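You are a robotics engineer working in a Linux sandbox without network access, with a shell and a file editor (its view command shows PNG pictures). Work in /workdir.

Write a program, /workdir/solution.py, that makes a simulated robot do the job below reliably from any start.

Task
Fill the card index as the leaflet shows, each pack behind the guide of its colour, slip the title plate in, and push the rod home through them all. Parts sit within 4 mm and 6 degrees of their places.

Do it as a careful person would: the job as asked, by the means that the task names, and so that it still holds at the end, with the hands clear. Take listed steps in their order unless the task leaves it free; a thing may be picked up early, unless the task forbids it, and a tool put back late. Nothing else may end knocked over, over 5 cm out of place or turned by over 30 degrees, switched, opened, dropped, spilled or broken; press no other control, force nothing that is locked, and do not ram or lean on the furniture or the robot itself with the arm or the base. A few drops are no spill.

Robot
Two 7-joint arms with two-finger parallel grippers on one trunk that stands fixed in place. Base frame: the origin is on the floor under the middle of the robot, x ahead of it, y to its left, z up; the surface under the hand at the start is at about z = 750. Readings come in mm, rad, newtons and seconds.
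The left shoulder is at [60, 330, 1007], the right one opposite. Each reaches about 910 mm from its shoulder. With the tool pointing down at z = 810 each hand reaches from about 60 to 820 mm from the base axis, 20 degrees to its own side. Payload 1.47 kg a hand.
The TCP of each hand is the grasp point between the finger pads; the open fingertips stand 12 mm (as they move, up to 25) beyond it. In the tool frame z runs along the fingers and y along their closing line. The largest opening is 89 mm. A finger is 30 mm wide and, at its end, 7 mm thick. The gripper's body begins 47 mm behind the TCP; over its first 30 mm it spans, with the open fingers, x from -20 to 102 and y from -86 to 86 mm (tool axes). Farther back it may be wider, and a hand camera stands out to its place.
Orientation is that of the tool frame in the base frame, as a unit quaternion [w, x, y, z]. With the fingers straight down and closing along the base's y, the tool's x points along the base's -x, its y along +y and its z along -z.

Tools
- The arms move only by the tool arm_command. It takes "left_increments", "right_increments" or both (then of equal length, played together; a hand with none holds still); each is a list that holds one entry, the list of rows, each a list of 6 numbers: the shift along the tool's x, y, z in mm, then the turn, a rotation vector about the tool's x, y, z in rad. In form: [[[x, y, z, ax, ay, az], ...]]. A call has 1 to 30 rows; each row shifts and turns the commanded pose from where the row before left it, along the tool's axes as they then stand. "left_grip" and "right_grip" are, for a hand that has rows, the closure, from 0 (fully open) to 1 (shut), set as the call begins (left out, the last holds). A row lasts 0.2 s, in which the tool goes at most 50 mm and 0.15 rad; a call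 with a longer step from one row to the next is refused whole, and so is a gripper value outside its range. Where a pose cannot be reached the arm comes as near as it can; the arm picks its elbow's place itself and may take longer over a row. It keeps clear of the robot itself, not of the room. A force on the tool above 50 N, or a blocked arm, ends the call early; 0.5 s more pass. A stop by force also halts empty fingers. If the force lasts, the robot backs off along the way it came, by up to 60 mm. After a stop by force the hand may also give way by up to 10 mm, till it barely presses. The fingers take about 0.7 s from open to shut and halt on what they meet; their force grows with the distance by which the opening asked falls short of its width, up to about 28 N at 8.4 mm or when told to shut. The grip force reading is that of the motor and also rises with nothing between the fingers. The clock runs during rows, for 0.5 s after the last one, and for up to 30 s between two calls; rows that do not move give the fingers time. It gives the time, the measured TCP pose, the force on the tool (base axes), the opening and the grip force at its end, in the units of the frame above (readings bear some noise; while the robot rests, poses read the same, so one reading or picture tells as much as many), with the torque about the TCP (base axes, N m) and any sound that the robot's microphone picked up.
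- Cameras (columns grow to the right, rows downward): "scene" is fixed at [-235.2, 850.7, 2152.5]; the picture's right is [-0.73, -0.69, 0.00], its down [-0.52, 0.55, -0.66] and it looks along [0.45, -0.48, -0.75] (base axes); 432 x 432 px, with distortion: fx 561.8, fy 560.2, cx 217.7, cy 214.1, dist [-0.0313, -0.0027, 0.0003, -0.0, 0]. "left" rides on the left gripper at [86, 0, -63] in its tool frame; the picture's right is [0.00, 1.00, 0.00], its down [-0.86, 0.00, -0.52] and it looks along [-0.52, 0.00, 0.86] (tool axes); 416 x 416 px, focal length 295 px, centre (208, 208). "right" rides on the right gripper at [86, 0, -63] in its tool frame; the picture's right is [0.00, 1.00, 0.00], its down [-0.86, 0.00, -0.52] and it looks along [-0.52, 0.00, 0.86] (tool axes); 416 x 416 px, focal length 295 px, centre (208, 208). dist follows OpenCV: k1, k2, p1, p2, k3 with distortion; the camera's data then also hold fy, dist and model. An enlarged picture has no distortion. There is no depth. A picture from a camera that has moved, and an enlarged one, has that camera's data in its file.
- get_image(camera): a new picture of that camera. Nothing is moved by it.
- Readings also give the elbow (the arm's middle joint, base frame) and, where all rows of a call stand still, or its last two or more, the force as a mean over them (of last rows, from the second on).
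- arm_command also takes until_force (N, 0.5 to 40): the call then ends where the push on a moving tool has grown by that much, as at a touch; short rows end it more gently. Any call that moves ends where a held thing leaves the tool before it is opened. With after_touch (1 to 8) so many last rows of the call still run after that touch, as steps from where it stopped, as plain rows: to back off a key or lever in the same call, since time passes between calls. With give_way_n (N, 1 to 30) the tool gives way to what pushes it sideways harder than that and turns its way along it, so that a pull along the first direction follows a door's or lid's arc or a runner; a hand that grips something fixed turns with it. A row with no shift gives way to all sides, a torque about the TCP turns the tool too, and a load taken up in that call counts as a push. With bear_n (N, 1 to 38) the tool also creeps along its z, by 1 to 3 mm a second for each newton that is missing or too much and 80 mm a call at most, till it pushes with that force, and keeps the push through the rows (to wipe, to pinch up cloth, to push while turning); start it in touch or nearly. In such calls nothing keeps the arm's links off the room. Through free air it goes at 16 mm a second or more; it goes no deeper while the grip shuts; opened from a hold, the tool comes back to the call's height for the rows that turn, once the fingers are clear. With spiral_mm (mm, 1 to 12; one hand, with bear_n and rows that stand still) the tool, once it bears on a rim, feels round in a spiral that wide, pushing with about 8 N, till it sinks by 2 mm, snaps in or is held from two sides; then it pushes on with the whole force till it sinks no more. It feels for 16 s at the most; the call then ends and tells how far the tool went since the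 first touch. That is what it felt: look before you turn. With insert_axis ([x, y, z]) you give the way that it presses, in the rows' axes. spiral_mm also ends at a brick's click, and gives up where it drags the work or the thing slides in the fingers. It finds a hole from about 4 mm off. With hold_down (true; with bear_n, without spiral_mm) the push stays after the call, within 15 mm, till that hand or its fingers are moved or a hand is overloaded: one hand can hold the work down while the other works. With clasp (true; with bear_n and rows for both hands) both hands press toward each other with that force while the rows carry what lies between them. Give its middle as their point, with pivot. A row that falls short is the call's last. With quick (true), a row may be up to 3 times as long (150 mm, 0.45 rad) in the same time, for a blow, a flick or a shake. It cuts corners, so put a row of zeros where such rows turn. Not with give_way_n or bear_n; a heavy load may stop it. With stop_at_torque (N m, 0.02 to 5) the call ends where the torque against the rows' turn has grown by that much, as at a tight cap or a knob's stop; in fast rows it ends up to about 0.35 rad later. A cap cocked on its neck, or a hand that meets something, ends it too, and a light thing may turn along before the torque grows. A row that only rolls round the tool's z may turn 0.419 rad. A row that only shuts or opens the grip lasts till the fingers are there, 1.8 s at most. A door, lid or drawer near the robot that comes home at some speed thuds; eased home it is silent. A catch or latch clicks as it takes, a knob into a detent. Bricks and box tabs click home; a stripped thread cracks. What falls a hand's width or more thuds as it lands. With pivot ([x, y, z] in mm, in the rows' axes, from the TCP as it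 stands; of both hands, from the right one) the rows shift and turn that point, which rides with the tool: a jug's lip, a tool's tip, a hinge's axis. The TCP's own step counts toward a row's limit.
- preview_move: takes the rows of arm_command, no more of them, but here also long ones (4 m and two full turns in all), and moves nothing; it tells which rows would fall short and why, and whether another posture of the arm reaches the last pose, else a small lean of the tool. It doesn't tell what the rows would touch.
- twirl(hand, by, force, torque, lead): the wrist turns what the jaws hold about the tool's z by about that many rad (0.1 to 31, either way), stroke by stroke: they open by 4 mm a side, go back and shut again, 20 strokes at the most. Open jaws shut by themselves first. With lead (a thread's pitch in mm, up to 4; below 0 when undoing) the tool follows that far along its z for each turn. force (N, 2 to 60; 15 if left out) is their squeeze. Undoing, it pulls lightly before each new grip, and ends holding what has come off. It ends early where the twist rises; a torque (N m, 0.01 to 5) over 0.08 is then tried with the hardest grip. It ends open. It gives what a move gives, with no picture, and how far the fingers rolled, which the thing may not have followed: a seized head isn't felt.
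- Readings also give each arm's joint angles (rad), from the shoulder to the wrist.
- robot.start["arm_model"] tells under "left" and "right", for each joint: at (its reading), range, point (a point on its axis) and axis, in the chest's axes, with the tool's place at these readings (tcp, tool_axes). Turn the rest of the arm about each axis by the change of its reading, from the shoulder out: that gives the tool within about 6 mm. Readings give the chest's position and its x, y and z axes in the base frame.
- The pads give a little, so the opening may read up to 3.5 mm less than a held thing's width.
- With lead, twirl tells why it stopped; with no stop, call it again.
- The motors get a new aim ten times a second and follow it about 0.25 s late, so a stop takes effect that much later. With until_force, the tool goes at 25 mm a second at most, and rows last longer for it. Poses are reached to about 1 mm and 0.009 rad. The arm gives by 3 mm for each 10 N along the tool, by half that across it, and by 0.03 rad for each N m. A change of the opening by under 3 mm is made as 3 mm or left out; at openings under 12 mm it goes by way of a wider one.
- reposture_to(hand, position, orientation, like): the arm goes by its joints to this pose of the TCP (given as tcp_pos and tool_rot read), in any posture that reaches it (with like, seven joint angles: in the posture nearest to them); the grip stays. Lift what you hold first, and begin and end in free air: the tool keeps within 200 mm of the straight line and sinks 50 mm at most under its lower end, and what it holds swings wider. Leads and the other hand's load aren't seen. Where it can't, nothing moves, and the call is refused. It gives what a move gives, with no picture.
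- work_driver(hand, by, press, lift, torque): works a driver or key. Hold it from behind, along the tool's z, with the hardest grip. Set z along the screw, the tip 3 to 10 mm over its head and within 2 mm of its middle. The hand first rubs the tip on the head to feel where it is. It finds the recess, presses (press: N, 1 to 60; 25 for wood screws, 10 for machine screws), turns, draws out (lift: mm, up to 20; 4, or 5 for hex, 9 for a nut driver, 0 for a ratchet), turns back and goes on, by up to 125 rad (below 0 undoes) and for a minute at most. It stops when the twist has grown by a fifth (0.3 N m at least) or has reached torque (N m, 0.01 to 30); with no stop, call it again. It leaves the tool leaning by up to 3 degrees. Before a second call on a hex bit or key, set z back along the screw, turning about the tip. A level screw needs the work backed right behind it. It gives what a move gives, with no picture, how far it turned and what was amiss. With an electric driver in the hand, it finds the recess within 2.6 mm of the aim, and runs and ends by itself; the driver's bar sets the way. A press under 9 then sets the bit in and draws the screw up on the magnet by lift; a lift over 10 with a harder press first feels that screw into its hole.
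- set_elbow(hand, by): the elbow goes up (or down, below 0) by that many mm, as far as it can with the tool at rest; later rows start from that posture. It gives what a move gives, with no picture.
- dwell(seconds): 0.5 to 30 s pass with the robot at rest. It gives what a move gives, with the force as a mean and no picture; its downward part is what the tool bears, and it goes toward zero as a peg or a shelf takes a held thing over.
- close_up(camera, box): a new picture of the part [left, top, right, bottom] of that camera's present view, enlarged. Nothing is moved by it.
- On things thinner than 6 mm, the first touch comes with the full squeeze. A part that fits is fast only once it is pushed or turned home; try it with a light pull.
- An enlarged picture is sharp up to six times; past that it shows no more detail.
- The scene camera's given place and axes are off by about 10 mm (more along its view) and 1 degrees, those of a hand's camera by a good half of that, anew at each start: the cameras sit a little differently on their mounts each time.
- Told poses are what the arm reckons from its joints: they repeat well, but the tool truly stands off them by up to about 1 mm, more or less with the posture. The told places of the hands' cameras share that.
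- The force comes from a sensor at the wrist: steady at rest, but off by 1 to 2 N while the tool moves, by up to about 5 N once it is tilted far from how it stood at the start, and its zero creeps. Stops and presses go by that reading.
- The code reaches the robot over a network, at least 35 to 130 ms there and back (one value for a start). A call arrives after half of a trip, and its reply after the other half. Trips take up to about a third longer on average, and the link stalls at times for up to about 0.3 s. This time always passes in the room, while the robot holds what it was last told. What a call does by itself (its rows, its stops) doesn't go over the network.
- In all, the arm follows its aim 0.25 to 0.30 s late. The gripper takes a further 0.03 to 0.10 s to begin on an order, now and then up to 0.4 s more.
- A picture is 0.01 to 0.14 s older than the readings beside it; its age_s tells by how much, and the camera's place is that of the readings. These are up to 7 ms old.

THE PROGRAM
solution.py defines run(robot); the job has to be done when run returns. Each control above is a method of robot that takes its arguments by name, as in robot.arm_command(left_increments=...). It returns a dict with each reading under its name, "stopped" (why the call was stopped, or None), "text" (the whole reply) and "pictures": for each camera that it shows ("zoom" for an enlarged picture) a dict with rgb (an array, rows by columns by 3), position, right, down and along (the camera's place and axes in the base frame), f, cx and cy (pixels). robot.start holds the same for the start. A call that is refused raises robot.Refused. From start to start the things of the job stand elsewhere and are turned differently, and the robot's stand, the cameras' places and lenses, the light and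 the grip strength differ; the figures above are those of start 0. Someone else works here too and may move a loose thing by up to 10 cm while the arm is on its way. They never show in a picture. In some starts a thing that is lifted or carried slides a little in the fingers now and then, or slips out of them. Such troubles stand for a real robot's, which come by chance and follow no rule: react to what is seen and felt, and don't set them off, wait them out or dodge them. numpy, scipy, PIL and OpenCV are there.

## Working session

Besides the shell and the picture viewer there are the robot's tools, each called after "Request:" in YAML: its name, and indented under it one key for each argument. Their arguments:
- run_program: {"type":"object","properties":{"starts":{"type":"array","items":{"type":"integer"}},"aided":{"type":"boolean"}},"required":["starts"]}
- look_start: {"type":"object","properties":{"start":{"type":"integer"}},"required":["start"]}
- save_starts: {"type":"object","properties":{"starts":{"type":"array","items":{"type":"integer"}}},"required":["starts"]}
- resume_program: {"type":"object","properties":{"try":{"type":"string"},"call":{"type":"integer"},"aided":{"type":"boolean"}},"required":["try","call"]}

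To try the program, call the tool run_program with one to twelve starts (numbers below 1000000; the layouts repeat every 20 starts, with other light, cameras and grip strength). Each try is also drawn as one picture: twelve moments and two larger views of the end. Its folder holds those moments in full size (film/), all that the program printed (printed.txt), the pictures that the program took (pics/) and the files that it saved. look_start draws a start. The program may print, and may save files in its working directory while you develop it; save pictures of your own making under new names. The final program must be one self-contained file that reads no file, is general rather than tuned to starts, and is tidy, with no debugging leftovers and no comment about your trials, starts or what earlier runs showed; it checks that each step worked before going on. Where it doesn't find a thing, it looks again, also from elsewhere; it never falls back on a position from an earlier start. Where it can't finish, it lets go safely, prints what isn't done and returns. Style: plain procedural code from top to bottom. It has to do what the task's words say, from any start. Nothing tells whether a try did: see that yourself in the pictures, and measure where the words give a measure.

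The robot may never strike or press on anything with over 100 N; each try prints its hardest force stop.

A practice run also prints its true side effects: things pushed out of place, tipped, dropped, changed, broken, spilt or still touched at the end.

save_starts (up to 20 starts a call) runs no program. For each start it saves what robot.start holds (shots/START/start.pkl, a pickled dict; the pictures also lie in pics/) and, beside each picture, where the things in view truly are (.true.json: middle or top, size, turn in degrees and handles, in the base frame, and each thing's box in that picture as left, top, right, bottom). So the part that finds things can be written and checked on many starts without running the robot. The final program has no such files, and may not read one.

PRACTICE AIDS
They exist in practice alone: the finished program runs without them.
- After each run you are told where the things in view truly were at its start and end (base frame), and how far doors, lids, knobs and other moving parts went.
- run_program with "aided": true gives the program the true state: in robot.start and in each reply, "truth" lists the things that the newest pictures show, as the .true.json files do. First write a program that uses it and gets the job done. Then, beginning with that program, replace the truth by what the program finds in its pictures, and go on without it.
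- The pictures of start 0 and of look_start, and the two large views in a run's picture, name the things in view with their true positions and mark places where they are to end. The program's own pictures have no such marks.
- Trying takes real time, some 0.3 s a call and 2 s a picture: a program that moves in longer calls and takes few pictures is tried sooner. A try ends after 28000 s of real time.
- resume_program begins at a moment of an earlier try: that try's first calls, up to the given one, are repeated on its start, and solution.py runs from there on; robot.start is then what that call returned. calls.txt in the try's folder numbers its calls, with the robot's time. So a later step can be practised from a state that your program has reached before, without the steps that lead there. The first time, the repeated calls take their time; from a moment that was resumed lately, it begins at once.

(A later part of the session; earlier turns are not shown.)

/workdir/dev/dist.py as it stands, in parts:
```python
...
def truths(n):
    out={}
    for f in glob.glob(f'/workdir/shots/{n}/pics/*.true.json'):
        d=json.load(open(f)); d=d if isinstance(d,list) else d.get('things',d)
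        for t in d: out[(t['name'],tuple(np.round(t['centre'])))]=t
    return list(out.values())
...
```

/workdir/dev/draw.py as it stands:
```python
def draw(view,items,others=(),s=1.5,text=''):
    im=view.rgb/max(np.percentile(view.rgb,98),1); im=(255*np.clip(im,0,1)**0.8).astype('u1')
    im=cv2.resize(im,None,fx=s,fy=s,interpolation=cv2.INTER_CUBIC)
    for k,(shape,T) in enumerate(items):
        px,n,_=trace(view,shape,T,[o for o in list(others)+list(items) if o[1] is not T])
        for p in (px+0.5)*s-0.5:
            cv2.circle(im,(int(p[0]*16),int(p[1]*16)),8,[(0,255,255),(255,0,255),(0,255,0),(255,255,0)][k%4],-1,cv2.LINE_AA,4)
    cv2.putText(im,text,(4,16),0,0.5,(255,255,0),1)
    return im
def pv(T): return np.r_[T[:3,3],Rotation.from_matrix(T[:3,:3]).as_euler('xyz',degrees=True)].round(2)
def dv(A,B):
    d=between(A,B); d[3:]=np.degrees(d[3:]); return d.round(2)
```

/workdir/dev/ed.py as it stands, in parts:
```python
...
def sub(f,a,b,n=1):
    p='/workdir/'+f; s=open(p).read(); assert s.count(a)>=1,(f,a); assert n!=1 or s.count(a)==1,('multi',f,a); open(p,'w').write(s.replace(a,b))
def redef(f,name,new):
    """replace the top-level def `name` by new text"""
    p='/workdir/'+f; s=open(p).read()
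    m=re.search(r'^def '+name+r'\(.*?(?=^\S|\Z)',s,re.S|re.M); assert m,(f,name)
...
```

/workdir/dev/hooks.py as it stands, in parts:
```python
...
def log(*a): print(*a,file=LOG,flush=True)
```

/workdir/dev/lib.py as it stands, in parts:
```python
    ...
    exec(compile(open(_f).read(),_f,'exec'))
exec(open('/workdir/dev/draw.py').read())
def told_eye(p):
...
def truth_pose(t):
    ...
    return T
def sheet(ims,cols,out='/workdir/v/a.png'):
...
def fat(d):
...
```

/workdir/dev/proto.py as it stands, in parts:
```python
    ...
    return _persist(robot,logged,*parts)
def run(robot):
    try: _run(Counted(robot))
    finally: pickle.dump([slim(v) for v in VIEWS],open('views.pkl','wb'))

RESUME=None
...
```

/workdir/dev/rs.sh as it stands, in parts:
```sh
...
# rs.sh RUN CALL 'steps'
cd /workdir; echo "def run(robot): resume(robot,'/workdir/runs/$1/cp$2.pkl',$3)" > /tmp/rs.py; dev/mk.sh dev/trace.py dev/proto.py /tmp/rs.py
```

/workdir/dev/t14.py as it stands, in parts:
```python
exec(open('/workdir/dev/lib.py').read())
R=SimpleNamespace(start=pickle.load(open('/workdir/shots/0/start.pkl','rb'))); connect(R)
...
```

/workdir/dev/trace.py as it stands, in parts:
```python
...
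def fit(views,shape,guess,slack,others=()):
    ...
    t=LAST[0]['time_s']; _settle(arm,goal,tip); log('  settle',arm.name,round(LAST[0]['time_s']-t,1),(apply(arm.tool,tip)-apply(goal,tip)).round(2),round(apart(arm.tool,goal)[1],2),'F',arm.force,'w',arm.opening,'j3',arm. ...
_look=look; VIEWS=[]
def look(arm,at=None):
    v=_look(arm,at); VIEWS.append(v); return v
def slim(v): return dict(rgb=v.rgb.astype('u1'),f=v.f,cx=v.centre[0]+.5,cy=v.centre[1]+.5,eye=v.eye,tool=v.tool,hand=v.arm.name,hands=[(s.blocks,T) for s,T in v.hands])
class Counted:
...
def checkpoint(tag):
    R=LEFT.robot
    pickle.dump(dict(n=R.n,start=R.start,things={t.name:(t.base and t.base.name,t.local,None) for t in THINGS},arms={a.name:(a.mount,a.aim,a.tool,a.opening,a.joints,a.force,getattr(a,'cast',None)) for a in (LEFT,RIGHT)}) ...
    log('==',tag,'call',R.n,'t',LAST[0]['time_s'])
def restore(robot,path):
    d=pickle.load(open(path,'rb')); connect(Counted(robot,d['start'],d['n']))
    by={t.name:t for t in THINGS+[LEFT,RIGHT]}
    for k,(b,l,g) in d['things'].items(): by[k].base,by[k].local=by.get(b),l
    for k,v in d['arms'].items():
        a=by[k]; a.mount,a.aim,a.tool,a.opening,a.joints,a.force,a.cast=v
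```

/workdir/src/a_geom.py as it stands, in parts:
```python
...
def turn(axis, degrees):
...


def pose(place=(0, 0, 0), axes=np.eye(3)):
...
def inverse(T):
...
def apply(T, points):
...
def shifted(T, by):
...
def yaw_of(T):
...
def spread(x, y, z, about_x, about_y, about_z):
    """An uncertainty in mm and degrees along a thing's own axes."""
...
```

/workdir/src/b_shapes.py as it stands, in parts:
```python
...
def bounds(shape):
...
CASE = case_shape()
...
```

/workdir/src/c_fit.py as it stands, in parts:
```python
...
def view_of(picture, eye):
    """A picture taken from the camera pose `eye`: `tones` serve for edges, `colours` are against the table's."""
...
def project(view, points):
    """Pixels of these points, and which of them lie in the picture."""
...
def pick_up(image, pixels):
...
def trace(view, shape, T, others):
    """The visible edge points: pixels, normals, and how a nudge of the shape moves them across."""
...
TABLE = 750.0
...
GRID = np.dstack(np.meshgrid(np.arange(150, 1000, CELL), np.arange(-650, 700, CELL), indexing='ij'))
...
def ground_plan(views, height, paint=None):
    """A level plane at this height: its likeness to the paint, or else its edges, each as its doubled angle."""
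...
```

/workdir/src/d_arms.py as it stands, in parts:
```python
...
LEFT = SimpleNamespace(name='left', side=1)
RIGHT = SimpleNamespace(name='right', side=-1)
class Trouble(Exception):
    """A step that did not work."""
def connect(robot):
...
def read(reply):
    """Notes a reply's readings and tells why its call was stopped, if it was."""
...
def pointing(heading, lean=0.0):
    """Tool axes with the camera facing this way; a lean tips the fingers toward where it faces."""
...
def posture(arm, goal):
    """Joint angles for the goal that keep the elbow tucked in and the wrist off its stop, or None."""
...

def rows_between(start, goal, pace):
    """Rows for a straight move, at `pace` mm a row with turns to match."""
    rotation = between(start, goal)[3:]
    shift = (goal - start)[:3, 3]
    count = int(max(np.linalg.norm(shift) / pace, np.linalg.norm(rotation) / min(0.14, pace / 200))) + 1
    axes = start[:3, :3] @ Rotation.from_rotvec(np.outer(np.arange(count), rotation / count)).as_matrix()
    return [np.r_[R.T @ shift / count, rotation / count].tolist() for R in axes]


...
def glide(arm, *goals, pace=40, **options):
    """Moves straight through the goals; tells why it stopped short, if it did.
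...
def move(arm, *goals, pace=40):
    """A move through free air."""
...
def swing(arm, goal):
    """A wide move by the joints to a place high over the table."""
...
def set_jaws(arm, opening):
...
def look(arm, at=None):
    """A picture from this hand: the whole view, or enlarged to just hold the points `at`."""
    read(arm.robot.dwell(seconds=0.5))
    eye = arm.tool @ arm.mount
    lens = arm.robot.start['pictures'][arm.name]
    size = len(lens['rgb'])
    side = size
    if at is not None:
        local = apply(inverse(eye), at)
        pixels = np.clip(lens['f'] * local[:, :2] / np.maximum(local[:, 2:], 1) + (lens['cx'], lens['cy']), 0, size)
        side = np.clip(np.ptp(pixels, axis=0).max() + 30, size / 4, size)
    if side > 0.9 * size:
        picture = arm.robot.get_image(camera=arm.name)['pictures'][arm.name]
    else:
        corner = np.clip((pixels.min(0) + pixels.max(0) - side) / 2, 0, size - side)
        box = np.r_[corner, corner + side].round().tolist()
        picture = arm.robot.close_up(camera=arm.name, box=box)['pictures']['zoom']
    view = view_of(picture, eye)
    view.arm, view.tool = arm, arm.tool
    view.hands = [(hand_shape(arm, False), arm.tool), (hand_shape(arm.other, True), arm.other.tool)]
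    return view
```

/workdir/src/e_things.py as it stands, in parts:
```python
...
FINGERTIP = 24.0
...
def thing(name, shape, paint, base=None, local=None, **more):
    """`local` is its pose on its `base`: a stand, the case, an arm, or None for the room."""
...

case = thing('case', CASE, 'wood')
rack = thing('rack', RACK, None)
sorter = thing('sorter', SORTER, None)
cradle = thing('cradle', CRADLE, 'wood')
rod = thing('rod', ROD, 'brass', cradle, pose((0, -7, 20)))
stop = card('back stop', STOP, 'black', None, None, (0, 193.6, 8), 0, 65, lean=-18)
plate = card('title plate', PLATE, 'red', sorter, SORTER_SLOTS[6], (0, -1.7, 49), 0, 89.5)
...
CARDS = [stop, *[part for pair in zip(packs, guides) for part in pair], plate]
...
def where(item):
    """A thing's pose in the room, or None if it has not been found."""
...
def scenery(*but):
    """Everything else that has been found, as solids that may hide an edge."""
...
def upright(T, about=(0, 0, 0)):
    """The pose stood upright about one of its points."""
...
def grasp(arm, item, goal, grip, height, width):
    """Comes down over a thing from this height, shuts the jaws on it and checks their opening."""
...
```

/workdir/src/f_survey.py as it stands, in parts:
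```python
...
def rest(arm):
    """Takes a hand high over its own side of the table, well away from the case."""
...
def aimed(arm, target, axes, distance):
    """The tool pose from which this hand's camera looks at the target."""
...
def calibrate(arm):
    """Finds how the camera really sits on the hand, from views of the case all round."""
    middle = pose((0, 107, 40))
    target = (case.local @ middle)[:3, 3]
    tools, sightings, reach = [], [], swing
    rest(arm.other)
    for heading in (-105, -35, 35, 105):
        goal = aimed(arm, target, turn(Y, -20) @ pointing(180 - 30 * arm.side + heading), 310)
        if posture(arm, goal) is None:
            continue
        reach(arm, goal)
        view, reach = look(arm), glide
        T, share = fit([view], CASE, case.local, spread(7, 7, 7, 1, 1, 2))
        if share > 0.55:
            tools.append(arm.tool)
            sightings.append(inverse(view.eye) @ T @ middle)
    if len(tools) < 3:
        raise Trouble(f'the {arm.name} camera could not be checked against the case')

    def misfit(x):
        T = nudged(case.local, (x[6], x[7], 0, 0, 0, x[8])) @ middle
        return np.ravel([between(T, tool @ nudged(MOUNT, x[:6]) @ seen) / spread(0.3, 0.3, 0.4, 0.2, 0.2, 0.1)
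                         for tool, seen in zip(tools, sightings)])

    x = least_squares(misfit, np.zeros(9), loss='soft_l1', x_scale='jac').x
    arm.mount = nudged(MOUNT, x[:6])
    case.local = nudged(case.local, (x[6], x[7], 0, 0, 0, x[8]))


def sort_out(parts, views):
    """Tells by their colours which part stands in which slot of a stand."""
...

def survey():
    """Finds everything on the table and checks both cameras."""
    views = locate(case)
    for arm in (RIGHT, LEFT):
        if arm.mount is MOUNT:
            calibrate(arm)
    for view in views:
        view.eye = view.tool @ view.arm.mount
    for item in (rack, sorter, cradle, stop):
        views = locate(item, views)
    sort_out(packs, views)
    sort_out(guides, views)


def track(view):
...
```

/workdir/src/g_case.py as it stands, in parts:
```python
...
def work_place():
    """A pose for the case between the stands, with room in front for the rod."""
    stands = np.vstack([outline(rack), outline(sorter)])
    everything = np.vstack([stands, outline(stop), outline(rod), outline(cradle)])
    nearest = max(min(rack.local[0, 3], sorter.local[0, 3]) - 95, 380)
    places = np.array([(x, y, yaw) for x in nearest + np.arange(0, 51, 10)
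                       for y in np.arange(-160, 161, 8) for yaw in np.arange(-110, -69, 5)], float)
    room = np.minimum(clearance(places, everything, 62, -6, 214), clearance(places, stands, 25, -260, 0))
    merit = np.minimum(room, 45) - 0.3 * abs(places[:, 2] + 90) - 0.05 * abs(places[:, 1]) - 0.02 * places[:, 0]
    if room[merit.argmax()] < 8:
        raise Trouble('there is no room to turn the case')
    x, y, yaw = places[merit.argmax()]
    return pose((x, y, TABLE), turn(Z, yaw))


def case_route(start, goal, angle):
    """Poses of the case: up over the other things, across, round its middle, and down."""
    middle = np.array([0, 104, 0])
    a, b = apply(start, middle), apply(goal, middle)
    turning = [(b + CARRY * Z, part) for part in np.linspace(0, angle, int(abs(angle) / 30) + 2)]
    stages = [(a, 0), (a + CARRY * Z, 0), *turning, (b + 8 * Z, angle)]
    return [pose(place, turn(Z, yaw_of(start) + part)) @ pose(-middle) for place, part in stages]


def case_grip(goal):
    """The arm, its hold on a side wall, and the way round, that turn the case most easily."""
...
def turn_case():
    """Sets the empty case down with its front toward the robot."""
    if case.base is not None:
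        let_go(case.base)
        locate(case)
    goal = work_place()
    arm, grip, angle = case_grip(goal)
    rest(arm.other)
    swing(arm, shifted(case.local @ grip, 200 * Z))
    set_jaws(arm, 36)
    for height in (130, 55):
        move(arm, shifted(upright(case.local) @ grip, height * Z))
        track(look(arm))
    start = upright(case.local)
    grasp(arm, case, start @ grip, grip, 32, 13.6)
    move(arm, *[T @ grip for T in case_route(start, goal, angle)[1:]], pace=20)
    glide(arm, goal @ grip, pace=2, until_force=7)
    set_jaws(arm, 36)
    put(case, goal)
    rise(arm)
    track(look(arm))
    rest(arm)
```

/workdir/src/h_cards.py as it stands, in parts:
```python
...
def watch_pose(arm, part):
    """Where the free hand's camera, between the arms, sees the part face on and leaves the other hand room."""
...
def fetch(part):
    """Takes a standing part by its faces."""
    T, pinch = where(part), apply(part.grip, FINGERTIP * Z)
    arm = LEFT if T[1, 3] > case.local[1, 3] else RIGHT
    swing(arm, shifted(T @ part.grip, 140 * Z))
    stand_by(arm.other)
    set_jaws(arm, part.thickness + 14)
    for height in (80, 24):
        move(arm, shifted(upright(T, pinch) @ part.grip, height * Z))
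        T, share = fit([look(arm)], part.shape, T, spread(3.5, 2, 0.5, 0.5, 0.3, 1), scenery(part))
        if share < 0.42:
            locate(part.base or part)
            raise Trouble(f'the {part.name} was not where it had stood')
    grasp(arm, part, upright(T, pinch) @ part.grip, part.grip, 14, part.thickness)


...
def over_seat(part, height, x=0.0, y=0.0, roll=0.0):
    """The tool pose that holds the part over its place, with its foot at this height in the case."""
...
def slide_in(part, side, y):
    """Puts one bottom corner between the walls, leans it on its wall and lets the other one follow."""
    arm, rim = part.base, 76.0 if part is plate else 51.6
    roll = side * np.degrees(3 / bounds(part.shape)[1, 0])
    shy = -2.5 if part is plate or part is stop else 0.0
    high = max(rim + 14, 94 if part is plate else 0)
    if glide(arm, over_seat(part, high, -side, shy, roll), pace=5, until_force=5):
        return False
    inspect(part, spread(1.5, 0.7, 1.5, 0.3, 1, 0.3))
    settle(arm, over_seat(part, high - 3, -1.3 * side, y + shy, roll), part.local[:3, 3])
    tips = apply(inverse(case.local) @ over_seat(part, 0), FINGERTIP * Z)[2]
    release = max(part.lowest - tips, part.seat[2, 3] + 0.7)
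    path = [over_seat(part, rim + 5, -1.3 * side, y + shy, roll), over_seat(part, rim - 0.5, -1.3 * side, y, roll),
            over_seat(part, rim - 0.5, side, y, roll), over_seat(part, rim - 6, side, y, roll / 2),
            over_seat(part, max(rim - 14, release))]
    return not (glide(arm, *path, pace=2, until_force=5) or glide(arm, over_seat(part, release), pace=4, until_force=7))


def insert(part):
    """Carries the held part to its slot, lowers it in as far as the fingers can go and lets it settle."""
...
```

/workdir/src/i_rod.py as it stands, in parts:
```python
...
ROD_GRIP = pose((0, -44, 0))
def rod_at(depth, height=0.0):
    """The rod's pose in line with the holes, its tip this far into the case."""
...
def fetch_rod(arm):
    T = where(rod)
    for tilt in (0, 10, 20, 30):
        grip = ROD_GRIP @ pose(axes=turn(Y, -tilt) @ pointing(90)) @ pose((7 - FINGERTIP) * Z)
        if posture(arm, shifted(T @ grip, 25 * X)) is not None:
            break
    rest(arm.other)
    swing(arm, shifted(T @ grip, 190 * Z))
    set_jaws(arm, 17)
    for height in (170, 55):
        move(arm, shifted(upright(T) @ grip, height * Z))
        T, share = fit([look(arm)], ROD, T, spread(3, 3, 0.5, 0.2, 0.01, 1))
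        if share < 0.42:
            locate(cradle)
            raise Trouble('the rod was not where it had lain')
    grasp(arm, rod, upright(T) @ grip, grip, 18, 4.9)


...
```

```bash
cd /workdir && for s in 023_start66 023_start69 024_start75 024_start76 024_start78 024_start82; do echo $s; ls -la runs/$s | head; tail -3 runs/$s/log.txt 2>/dev/null | cut -c1-200; done; cat runs/024_start77/log.txt | head -20 | cut -c1-200; du -sh runs; df -h /workdir | tail -1
```

```text
023_start66
total 34596
drwxr-xr-x  4 agent agent    4096 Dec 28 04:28 .
drwxr-xr-x 52 agent agent    4096 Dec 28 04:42 ..
drwxr-xr-x  2 agent agent   36864 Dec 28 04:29 .link
-rw-r--r--  1 agent agent 1607558 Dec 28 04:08 cp103.pkl
-rw-r--r--  1 agent agent 1607558 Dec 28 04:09 cp138.pkl
-rw-r--r--  1 agent agent 1607558 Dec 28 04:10 cp174.pkl
-rw-r--r--  1 agent agent 1607558 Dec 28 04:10 cp211.pkl
-rw-r--r--  1 agent agent 1607558 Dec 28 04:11 cp247.pkl
-rw-r--r--  1 agent agent 1607559 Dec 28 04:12 cp284.pkl
  settle right 1.6 [ 0.49 -0.07  0.54] 0.26 F [0.1 0.4 0.4] w 16.8 j3 0.038
  glide 892.0 right {'pace': 3, 'until_force': 4} miss [ 0.76 -0.18 -0.24  0.14  0.21  0.04] F [0.3 0.4 0.1] w 16.8 False
  jaws 893.4 right 0 2.4 24.7 F [0.2 0.3 0.7]
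023_start69
total 29064
drwxr-xr-x  4 agent agent    4096 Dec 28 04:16 .
drwxr-xr-x 52 agent agent    4096 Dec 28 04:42 ..
drwxr-xr-x  2 agent agent   32768 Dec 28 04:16 .link
-rw-r--r--  1 agent agent 1607553 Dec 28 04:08 cp100.pkl
-rw-r--r--  1 agent agent 1607553 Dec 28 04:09 cp138.pkl
-rw-r--r--  1 agent agent 1607553 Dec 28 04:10 cp177.pkl
-rw-r--r--  1 agent agent 1607553 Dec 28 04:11 cp216.pkl
-rw-r--r--  1 agent agent 1607553 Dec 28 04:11 cp253.pkl
-rw-r--r--  1 agent agent 1607554 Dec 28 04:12 cp291.pkl
  glide 716.4 right {'pace': 3, 'until_force': 4} miss [ 0.42  0.3   0.52 -0.42  0.22  0.06] F [-0.3 -0.1 -0.4] w 17.3 False
  jaws 717.8 right 0 2.5 24.3 F [-0.2  0.  -0.5]
  fit 120 case r 0.79 d [-0.33  0.15  0.18  0.05 -0.02  0.04] at [409.07   0.47 750.06   0.05  -0.02 -90.35]
024_start75
total 18184
drwxr-xr-x  4 agent agent    4096 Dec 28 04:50 .
drwxr-xr-x 52 agent agent    4096 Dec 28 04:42 ..
drwxr-xr-x  2 agent agent   20480 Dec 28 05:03 .link
-rw-r--r--  1 agent agent 1607549 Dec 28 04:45 cp102.pkl
-rw-r--r--  1 agent agent 1607549 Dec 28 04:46 cp138.pkl
-rw-r--r--  1 agent agent 1607549 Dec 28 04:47 cp174.pkl
-rw-r--r--  1 agent agent 1607549 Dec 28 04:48 cp211.pkl
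-rw-r--r--  1 agent agent 1607549 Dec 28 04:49 cp248.pkl
-rw-r--r--  1 agent agent 1607550 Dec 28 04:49 cp287.pkl
  glide 502.6 right {'pace': 2, 'until_force': 5} miss [-0.33  0.4   0.19  0.06 -0.02  0.31] F [ 0.2 -0.1  0.1] w 2.2 False
  glide 506.4 right {'pace': 4, 'until_force': 7} miss [-0.03  0.01 -0.42 -0.19  0.06 -0.01] F [1.3 0.  0.6] w 2.2 False
  jaws 507.9 right 11.4 11.8 0.1 F [ 0.5 -0.1  0.3]
024_start76
total 19284
drwxr-xr-x  4 agent agent    4096 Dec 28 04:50 .
drwxr-xr-x 52 agent agent    4096 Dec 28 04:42 ..
drwxr-xr-x  2 agent agent   20480 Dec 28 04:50 .link
-rw-r--r--  1 agent agent 1607547 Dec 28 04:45 cp101.pkl
-rw-r--r--  1 agent agent 1607547 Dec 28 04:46 cp136.pkl
-rw-r--r--  1 agent agent 1607547 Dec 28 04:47 cp187.pkl
-rw-r--r--  1 agent agent 1607547 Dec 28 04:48 cp226.pkl
-rw-r--r--  1 agent agent 1607548 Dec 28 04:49 cp263.pkl
-rw-r--r--  1 agent agent 1607548 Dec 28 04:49 cp301.pkl
  glide 507.8 right {'pace': 2, 'until_force': 5} miss [-0.04 -0.04  0.01 -0.12 -0.29  0.05] F [ 0.3 -0.2 -0.2] w 2.4 False
  glide 510.3 right {'pace': 4, 'until_force': 7} miss [-0.04 -0.14  0.11  0.05  0.19 -0.03] F [0.3 0.3 0. ] w 2.4 False
  jaws 511.5 right 11.4 12.1 0.0 F [0.2 0.2 0.2]
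024_start78
total 19932
drwxr-xr-x  4 agent agent    4096 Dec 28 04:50 .
drwxr-xr-x 52 agent agent    4096 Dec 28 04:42 ..
drwxr-xr-x  2 agent agent   20480 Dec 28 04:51 .link
-rw-r--r--  1 agent agent 1607558 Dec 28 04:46 cp135.pkl
-rw-r--r--  1 agent agent 1607558 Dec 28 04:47 cp172.pkl
-rw-r--r--  1 agent agent 1607558 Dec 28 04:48 cp210.pkl
-rw-r--r--  1 agent agent 1607558 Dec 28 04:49 cp248.pkl
-rw-r--r--  1 agent agent 1607559 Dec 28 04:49 cp286.pkl
-rw-r--r--  1 agent agent 1607559 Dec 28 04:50 cp322.pkl
== blue pack call 322 t 502.4
  jaws 513.1 right 89 88.3 0.1 F [ 0.3 -0.1  1. ]
  jaws 514.9 left 26.0 26.7 0.1 F [0.1 0.  0.1]
024_start82
total 20360
drwxr-xr-x  4 agent agent    4096 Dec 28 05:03 .
drwxr-xr-x 52 agent agent    4096 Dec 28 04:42 ..
drwxr-xr-x  2 agent agent   20480 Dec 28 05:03 .link
-rw-r--r--  1 agent agent 1607551 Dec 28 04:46 cp134.pkl
-rw-r--r--  1 agent agent 1607551 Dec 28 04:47 cp171.pkl
-rw-r--r--  1 agent agent 1607551 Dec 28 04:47 cp210.pkl
-rw-r--r--  1 agent agent 1607551 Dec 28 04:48 cp251.pkl
-rw-r--r--  1 agent agent 1607552 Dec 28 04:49 cp288.pkl
-rw-r--r--  1 agent agent 1607552 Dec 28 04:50 cp325.pkl
  glide 514.2 left {'pace': 3, 'until_force': 4} miss [ 0.56 -0.03  0.04  0.11 -0.03  0.01] F [0.3 0.3 0.2] w 26.7 False
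  jaws 515.8 left 0 11.9 28.2 F [0.4 0.1 0.3]
  fit 084 case l 0.76 d [ 0.96 -0.15 -0.17  0.04 -0.04 -0.19] at [379.65  32.51 750.35   0.04  -0.04 -90.52]
  match case 0.64 [799.6   90.97 748.     0.35   0.34  87.58]
  match case 0.0 [ 625.95 -153.48  756.43   -0.08    1.96 -179.1 ]
  fit 001 case r 0.79 d [ 2.34 -2.89 -1.42  0.31 -0.03  0.39] at [802.59  93.18 748.58   0.31  -0.03  87.97]
  glide 41.7 right {} miss [-54.89 -14.31  -0.5    0.08  -0.3  -60.56] F [ 0.  -0.4 -0.8] w 88.8 True
  SHORT right [ 601.     99.    972.5  -174.21   19.45 -163.47] goal [574.21 147.93 962.22 165.57  14.   133.22] other [ 449.6   425.3  1100.    179.99  -10.1     0.12] ['right hand out of reach, appr
  fit 002 case r 0.72 d [ 3.25 -2.56 -0.63 -0.01 -0.06  0.3 ] at [802.3   94.1  749.37  -0.01  -0.06  87.88]
TROUBLE 42.8 call 23 the right camera could not be checked against the case
  match case 0.63 [799.88  91.26 748.83   0.26   0.24  87.63]
  match case 0.0 [ 626.69 -159.06  744.81    0.32    3.39 -178.97]
  fit 003 case r 0.8 d [ 2.48 -2.77 -1.11  0.3  -0.1   0.43] at [802.75  93.63 748.89   0.3   -0.1   88.05]
  glide 82.6 right {} miss [-54.88 -15.04  -0.16   0.34  -0.13 -60.23] F [-0.1 -0.6 -1. ] w 88.8 True
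  SHORT right [ 600.9    98.7   972.   -174.2    19.21 -163.84] goal [574.48 148.14 962.22 165.57  14.   133.22] other [ 449.9   425.1  1099.7  -179.87  -10.1    -0.13] ['right hand out of reach, appr
  fit 004 case r 0.72 d [ 3.38 -2.23 -0.61 -0.01 -0.06  0.4 ] at [802.25  94.54 749.39  -0.01  -0.06  88.02]
TROUBLE 83.6 call 47 the right camera could not be checked against the case
  match case 0.65 [800.47  91.56 747.81   0.15   0.19  87.62]
  match case 0.0 [ 625.49 -153.69  757.07   -0.65    2.75 -178.82]
  fit 005 case r 0.81 d [ 2.06 -1.78 -1.49  0.38 -0.04  0.45] at [802.33  93.54 748.51   0.38  -0.04  88.07]
  glide 124.5 right {} miss [-58.08 -15.23   1.05   0.04  -0.01 -60.64] F [-0.2  0.3 -0.9] w 88.8 True
  SHORT right [ 603.9    96.6   971.6  -174.36   19.21 -163.41] goal [575.07 148.44 962.22 165.57  14.   133.22] other [ 450.    425.8  1100.2   179.99  -10.1     0.12] ['right hand out of reach, appr
  fit 006 case r 0.73 d [ 2.87 -1.44 -0.93  0.06 -0.21  0.3 ] at [802.03  94.37 749.07   0.06  -0.21  87.92]
2.5G	runs
/dev/vda        252G  4.0G   78G   5% /
```

```bash
cd /workdir && cat > dev/t15.py <<'E'
exec(open('/workdir/dev/lib.py').read())
sys.path.insert(0,'/workdir/dev'); from dist import truths
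ims=[]
for n in range(20):
    S=pickle.load(open(f'/workdir/shots/{n}/start.pkl','rb')); p=S['pictures']['scene']
    v=view_of(p,told_eye(p))
    xs,ys=np.meshgrid(np.arange(1150,100,-3.),np.arange(750,-750,-3.),indexing='ij')
    P=np.dstack([xs,ys,np.full(xs.shape,750.)])
    im=np.clip(pick_up(v.rgb,project(v,P)[0])*1.4,0,255).astype('u1').copy()
    for x in range(200,1101,100):
        r=int((1150-x)/3); im[r,::6]=(255,255,0); cv2.putText(im,str(x),(0,r),0,0.35,(255,255,0),1)
    cv2.putText(im,str(n),(240,15),0,0.6,(255,0,0),2)
    ims.append(im)
sheet(ims,4)
E
python3 dev/t15.py
```

```text
(no output)
```

View /workdir/v/a.png

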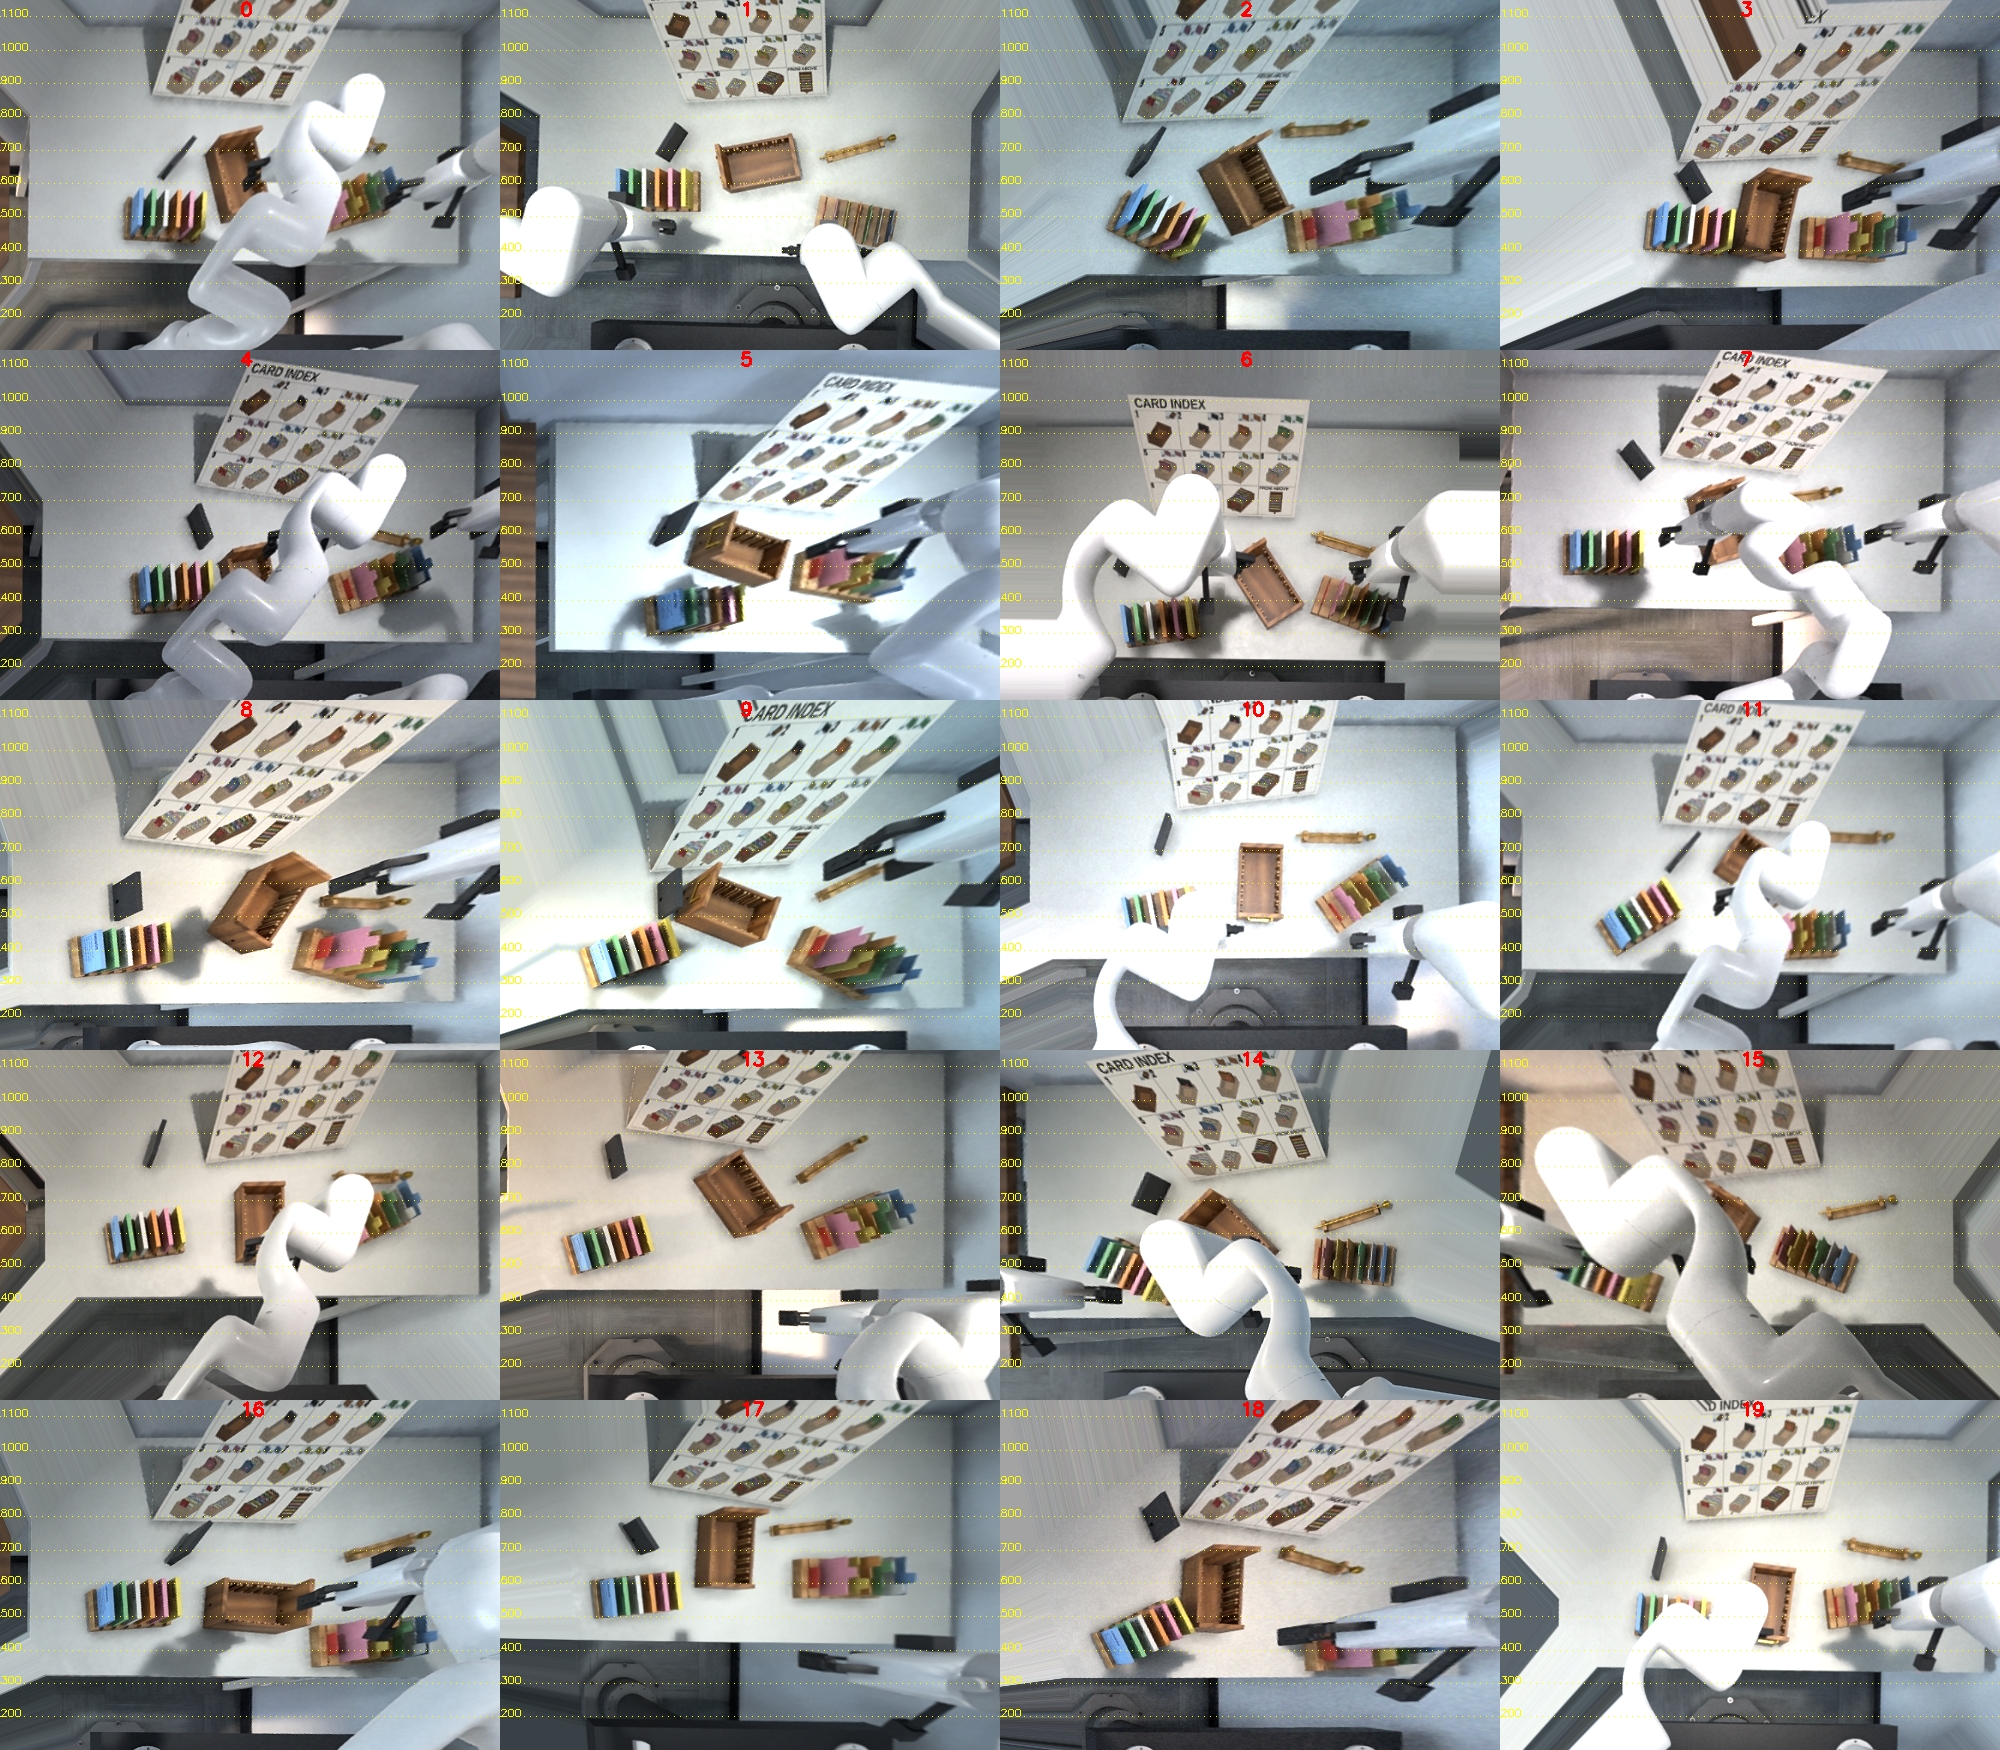

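```bash
cd /workdir && cat > dev/t16.py <<'E'
exec(open('/workdir/dev/lib.py').read())
ims=[]
for r in sorted(glob.glob('/workdir/runs/02[34]_*/views.pkl')):
    V=[fat(d) for d in pickle.load(open(r,'rb'))[:4]]
    plan=ground_plan(V,TABLE).real
    prof=gaussian_filter1d(plan[:,abs(GRID[0,:,1])<400].mean(1),1.5)
    x=GRID[:,0,0]; k=x<470
    o=np.argsort(-prof*k*(prof>np.roll(prof,1))*(prof>np.roll(prof,-1)))[:3]
    print(r.split('/')[-2],x[o],prof[o])
    ims.append(np.clip(plan[::-1,::-1]*128+128,0,255).astype('u1'))
sheet(ims,4)
E
python3 dev/t16.py
```

```text
023_start60 [381. 207. 318.] [0.56 0.25 0.21]
023_start68 [231. 210. 438.] [0.52 0.36 0.  ]
023_start70 [378. 315. 357.] [0.6  0.22 0.14]
023_start71 [378. 204. 312.] [0.56 0.24 0.23]
024_start72 [429. 204. 399.] [0.64 0.14 0.14]
024_start73 [429. 207. 357.] [0.59 0.2  0.15]
024_start74 [330. 210. 426.] [0.59 0.12 0.06]
024_start77 [429. 315. 348.] [0.57 0.15 0.12]
024_start79 [330. 204. 405.] [0.58 0.26 0.09]
024_start85 [279. 441. 708.] [0.59 0.15 0.13]
```

View /workdir/v/a.png

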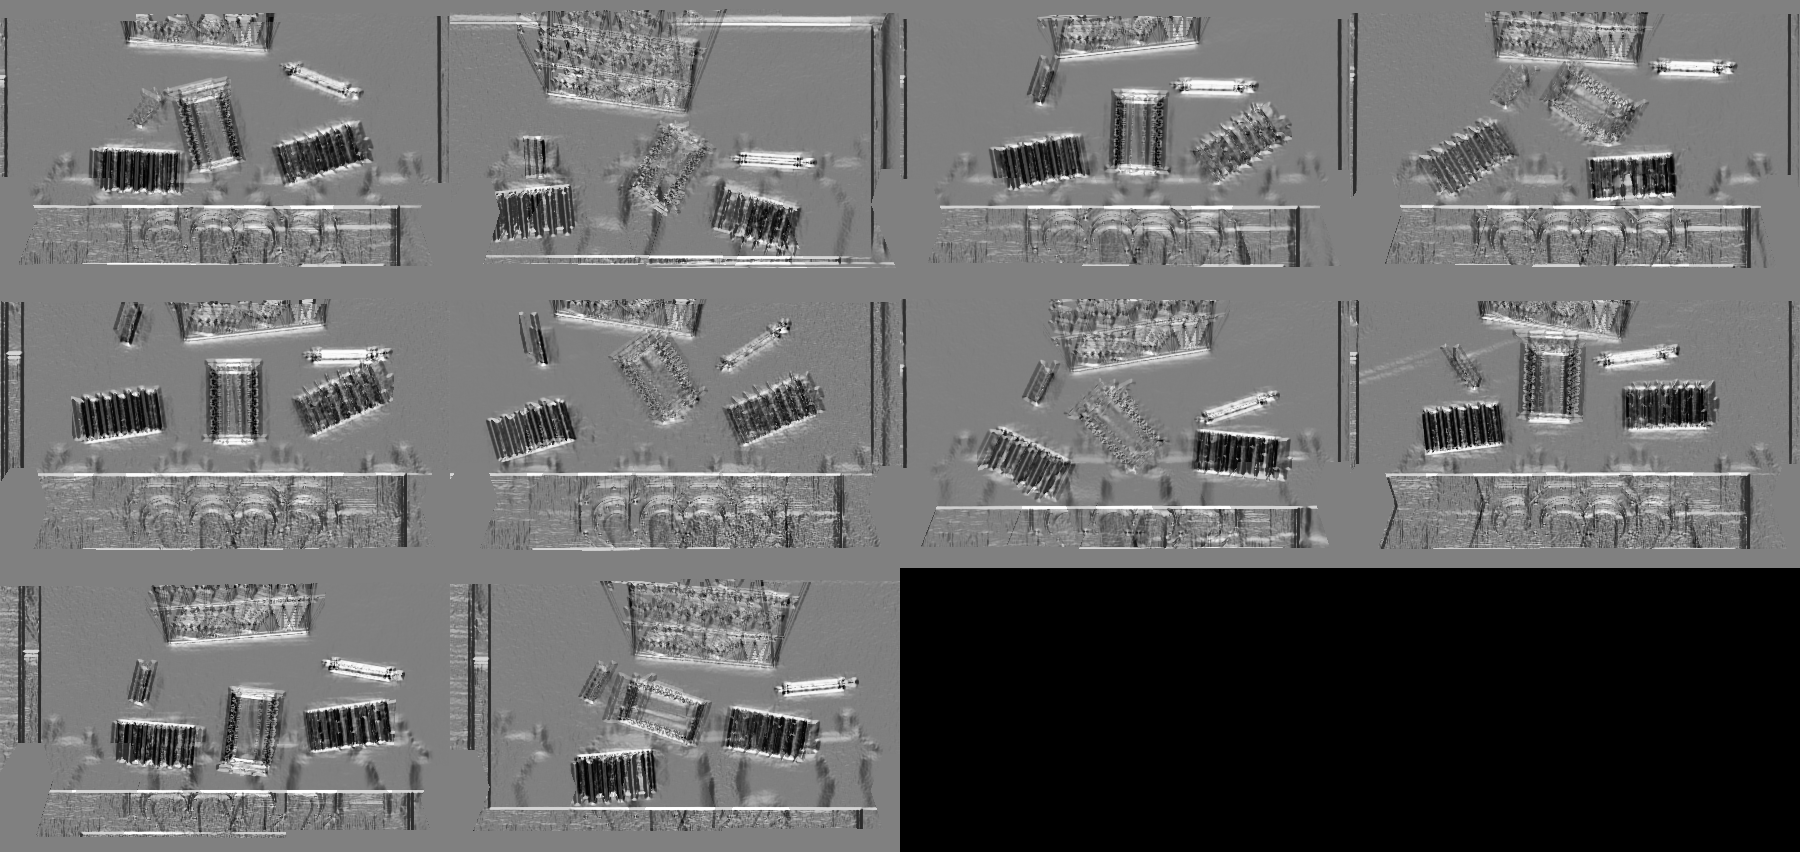

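```bash
cd /workdir && cat > /tmp/e.py <<'E'
exec(open('/workdir/dev/ed.py').read())
sub('dev/trace.py',"v=_look(arm,at); VIEWS.append(v); return v","v=_look(arm,at); pickle.dump(slim(v),VIEWS); VIEWS.flush(); return v")
sub('dev/trace.py',"VIEWS=[]","VIEWS=open('views.pks','wb')")
sub('dev/trace.py',"""def run(robot):
    try: _run(Counted(robot))
    finally: pickle.dump([slim(v) for v in VIEWS],open('views.pkl','wb'))
""","""def run(robot):
    _run(Counted(robot))
    import resource; log('MEM',resource.getrusage(0).ru_maxrss//1024)
""")
sub('dev/proto.py',"    pickle.dump([slim(v) for v in VIEWS],open('views.pkl','wb'))\n","")
open('/workdir/dev/lib.py','a').write('''def load_views(run):
    f=open(f'/workdir/runs/{run}/views.pks','rb'); out=[]
    while True:
        try: out.append(pickle.load(f))
        except EOFError: return out
''')
sub('src/d_arms.py','''def rows_between(''','''def in_reach(arm, *goals):
    return all(posture(arm, goal) is not None for goal in goals)


def rows_between(''')
sub('src/f_survey.py','''    tools, sightings, reach = [], [], swing
    rest(arm.other)
    for heading in (-105, -35, 35, 105):
        goal = aimed(arm, target, turn(Y, -20) @ pointing(180 - 30 * arm.side + heading), 310)
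        if posture(arm, goal) is None:
            continue
        reach(arm, goal)
        view, reach = look(arm), glide
''','''    tools, sightings = [], []
    rest(arm.other)
    for heading in 180 - 30 * arm.side + np.array([-105, -35, 35, 105]):
        goals = [aimed(arm, target, turn(Y, -tilt) @ pointing(heading), 310) for tilt in (20, 32, 44)]
        goals = [goal for goal in goals if in_reach(arm, goal)]
        if not goals:
            continue
        swing(arm, goals[0])
        view = look(arm)
''')
sub('src/f_survey.py','''def survey():''','''def table_edge(views):
    """How far ahead the table begins: the plainest line that runs across before the stands."""
    lines = gaussian_filter1d(ground_plan(views, TABLE).real[:, abs(GRID[0, :, 1]) < 400].mean(1), 1.5)
    ahead = GRID[:, 0, 0]
    return ahead[np.argmax(lines * (ahead < min(rack.local[0, 3], sorter.local[0, 3]) - 70))]


def survey():''')
sub('src/f_survey.py','''    sort_out(guides, views)
''','''    sort_out(guides, views)
    table.edge = table_edge(views)
''')
sub('src/e_things.py','''case = thing('case', CASE, 'wood')''','''table = SimpleNamespace(edge=None)
case = thing('case', CASE, 'wood')''')
sub('src/g_case.py','''    nearest = max(min(rack.local[0, 3], sorter.local[0, 3]) - 95, 380)
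    places = np.array([(x, y, yaw) for x in nearest + np.arange(0, 51, 10)
''','''    wanted = max(table.edge + 90, 380)
    places = np.array([(x, y, yaw) for x in np.arange(max(table.edge + 20, 380), wanted + 31, 10)
''')
sub('src/g_case.py','''    merit = np.minimum(room, 45) - 0.3 * abs(places[:, 2] + 90) - 0.05 * abs(places[:, 1]) - 0.02 * places[:, 0]
''','''    merit = np.minimum(room, 45) - abs(places - (wanted, 0, -90)) @ (0.2, 0.05, 0.3)
''')
redef('src/e_things.py','card','''
def card(name, shape, paint, base, local, seat, grip_x, lowest, leans=(0,)):
    """A part that is held by its faces at the top; `lowest` is how far down the fingertips may go in the case."""
    _, thickness, height = np.ptp(bounds(shape), axis=0)
    grips = [pose((grip_x, 0, height - 11), pointing(180, lean)) @ pose(-FINGERTIP * Z) for lean in leans]
    return thing(name, shape, paint, base, local, seat=pose(seat), grips=grips, thickness=thickness, lowest=lowest,
                 tries=-1)
''')
sub('src/e_things.py',"0, 65, lean=-18)","0, 60.5, leans=(-18, -30, -42))")
sub('src/h_cards.py','''    T, pinch = where(part), apply(part.grip, FINGERTIP * Z)
    arm = LEFT if T[1, 3] > case.local[1, 3] else RIGHT
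    swing(arm, shifted(T @ part.grip, 140 * Z))
''','''    T, pinch = where(part), apply(part.grips[0], FINGERTIP * Z)
    arm = LEFT if T[1, 3] > case.local[1, 3] else RIGHT
    grip = next((grip for grip in part.grips if in_reach(arm, T @ grip, shifted(T @ grip, (20, 0, 140)))), None)
    if grip is None:
        raise Trouble(f'the {part.name} is out of reach')
    swing(arm, shifted(T @ grip, 140 * Z))
''')
sub('src/h_cards.py','''        move(arm, shifted(upright(T, pinch) @ part.grip, height * Z))
        T, share = fit([look(arm)], part.shape, T, spread(3.5, 2, 0.5, 0.5, 0.3, 1), scenery(part))
        if share < 0.42:
''','''        move(arm, shifted(upright(T, pinch) @ grip, height * Z))
        view = look(arm)
        T, share = fit([view], part.shape, T, spread(3.5, 2, 0.5, 0.5, 0.3, 1), scenery(part))
        if share < 0.42 or painted([view], part.shape, T, part.paint, scenery(part)) < 0.05:
''')
sub('src/h_cards.py',"grasp(arm, part, upright(T, pinch) @ part.grip, part.grip, 14, part.thickness)","grasp(arm, part, upright(T, pinch) @ grip, grip, 14, part.thickness)")
sub('src/h_cards.py',"    tips = apply(inverse(case.local) @ over_seat(part, 0), FINGERTIP * Z)[2]\n","    tips = apply(inverse(case.local) @ over_seat(part, 0), [(-15, 0, FINGERTIP), (15, 0, FINGERTIP)])[:, 2].min()\n")
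sub('src/h_cards.py',"@ part.grip\n    set_jaws(arm, 0)","@ part.grips[0]\n    set_jaws(arm, 0)")
sub('src/g_case.py',"(b + 8 * Z, angle)]","(b + 50 * Z, angle)]")
sub('src/g_case.py',"    glide(arm, goal @ grip, pace=2, until_force=7)\n","    glide(arm, goal @ grip, pace=4, until_force=9)\n")
sub('src/i_rod.py',"if posture(arm, shifted(T @ grip, 25 * X)) is not None:","if in_reach(arm, shifted(T @ grip, 25 * X)):")
sub('dev/trace.py',"_look=look;","""_painted=painted
def painted(views,shape,T,paint,others=()):
    r=_painted(views,shape,T,paint,others)
    if len(views)==1: log('  paint',paint,round(r,2))
    return r
_look=look;""")
sub('dev/trace.py',"dict(n=R.n,start=R.start,","dict(n=R.n,start=R.start,edge=table.edge,")
sub('dev/trace.py',"    by={t.name","    table.edge=d.get('edge'); by={t.name")
E
python3 /tmp/e.py && cat > dev/t17.py <<'E'
exec(open('/workdir/dev/lib.py').read())
sys.path.insert(0,'/workdir/dev'); from dist import truths
EDGE=dict(zip(range(20),[380,380,330,280,280,280,230,380,230,230,380,380,430,430,330,330,330,430,330,330]))
def load_layout(n):
    R=SimpleNamespace(start=pickle.load(open(f'/workdir/shots/{n}/start.pkl','rb'))); connect(R)
    TR=[t for k in (n,n+1000,n+1020) for t in truths(k)]
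    named=lambda s:sorted([truth_pose(t) for t in TR if t['name']==s],key=lambda T:T[1,3])
    case.local=named('index case')[0]; stop.local=named('back stop')[0]; cradle.local=named('brass rod')[0]@pose((0,7,-20))
    rack.local=named('index pack')[0]@pose((0,90,-8)); sorter.local=named('title plate')[0]@pose((0,-96,-8)); table.edge=EDGE[n]
if __name__=='__main__':
  for n in range(20):
    load_layout(n); s=f'{n:2d} cal '
    target=(case.local@pose((0,107,40)))[:3,3]
    for arm in (RIGHT,LEFT):
        for heading in 180-30*arm.side+np.array([-105,-35,35,105]):
            s+=str(next((k for k,t in enumerate((20,32,44)) if in_reach(arm,aimed(arm,target,turn(Y,-t)@pointing(heading),310))),'-'))
        s+=' '
    try:
        goal=work_place(); s+=' goal %.0f %4.0f %4.0f'%(goal[0,3]-table.edge,goal[1,3],yaw_of(goal))
        arm,grip,angle=case_grip(goal); s+=f' {arm.name[0]} {angle:4.0f} swing {in_reach(arm,shifted(case.local@grip,200*Z))*1}'
    except Trouble as e: s+=str(e)
    case.local=goal
    T=where(stop); k=next((k for k,g in enumerate(stop.grips) if in_reach(LEFT,T@g,shifted(T@g,(20,0,140)))),None); s+=f' stop {k}'
    bad=[]
    for part in CARDS:
        arm=LEFT if where(part)[1,3]>case.local[1,3] else RIGHT
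        g=part.grips[k or 0] if part is stop else part.grips[0]; part.tries=0
        if not in_reach(arm,where(part)@g,shifted(where(part)@g,(20,0,140))): bad.append(part.name+' fetch')
        if not in_reach(arm,case.local@part.seat@g,shifted(case.local@part.seat@g,120*Z)): bad.append(part.name+' seat')
        if not in_reach(arm.other,watch_pose(arm.other,part)): bad.append(part.name[:8]+' watch')
    T=where(rod); t=next((t for t in (0,10,20,30) if in_reach(RIGHT,shifted(T@ROD_GRIP@pose(axes=turn(Y,-t)@pointing(90))@pose((7-FINGERTIP)*Z),25*X))),None)
    g=ROD_GRIP@pose(axes=turn(Y,-t)@pointing(90))@pose((7-FINGERTIP)*Z)
    s+=f' rod {t} {in_reach(RIGHT,shifted(T@g,190*Z))*1}{in_reach(RIGHT,rod_at(-25)@g,rod_at(128)@g)*1}'
    print(s,bad)
E
python3 dev/t17.py
```

```text
Traceback (most recent call last):
  File "/tmp/e.py", line 4, in <module>
    sub('dev/trace.py',"""def run(robot):
    ~~~^^^^^^^^^^^^^^^^^^^^^^^^^^^^^^^^^^
  File "<string>", line 3, in sub
AssertionError: ('dev/trace.py', "def run(robot):\n    try: _run(Counted(robot))\n    finally: pickle.dump([slim(v) for v in VIEWS],open('views.pkl','wb'))\n")
python3.13: can't open file '/workdir/dev/t17.py': [Errno 2] No such file or directory
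```

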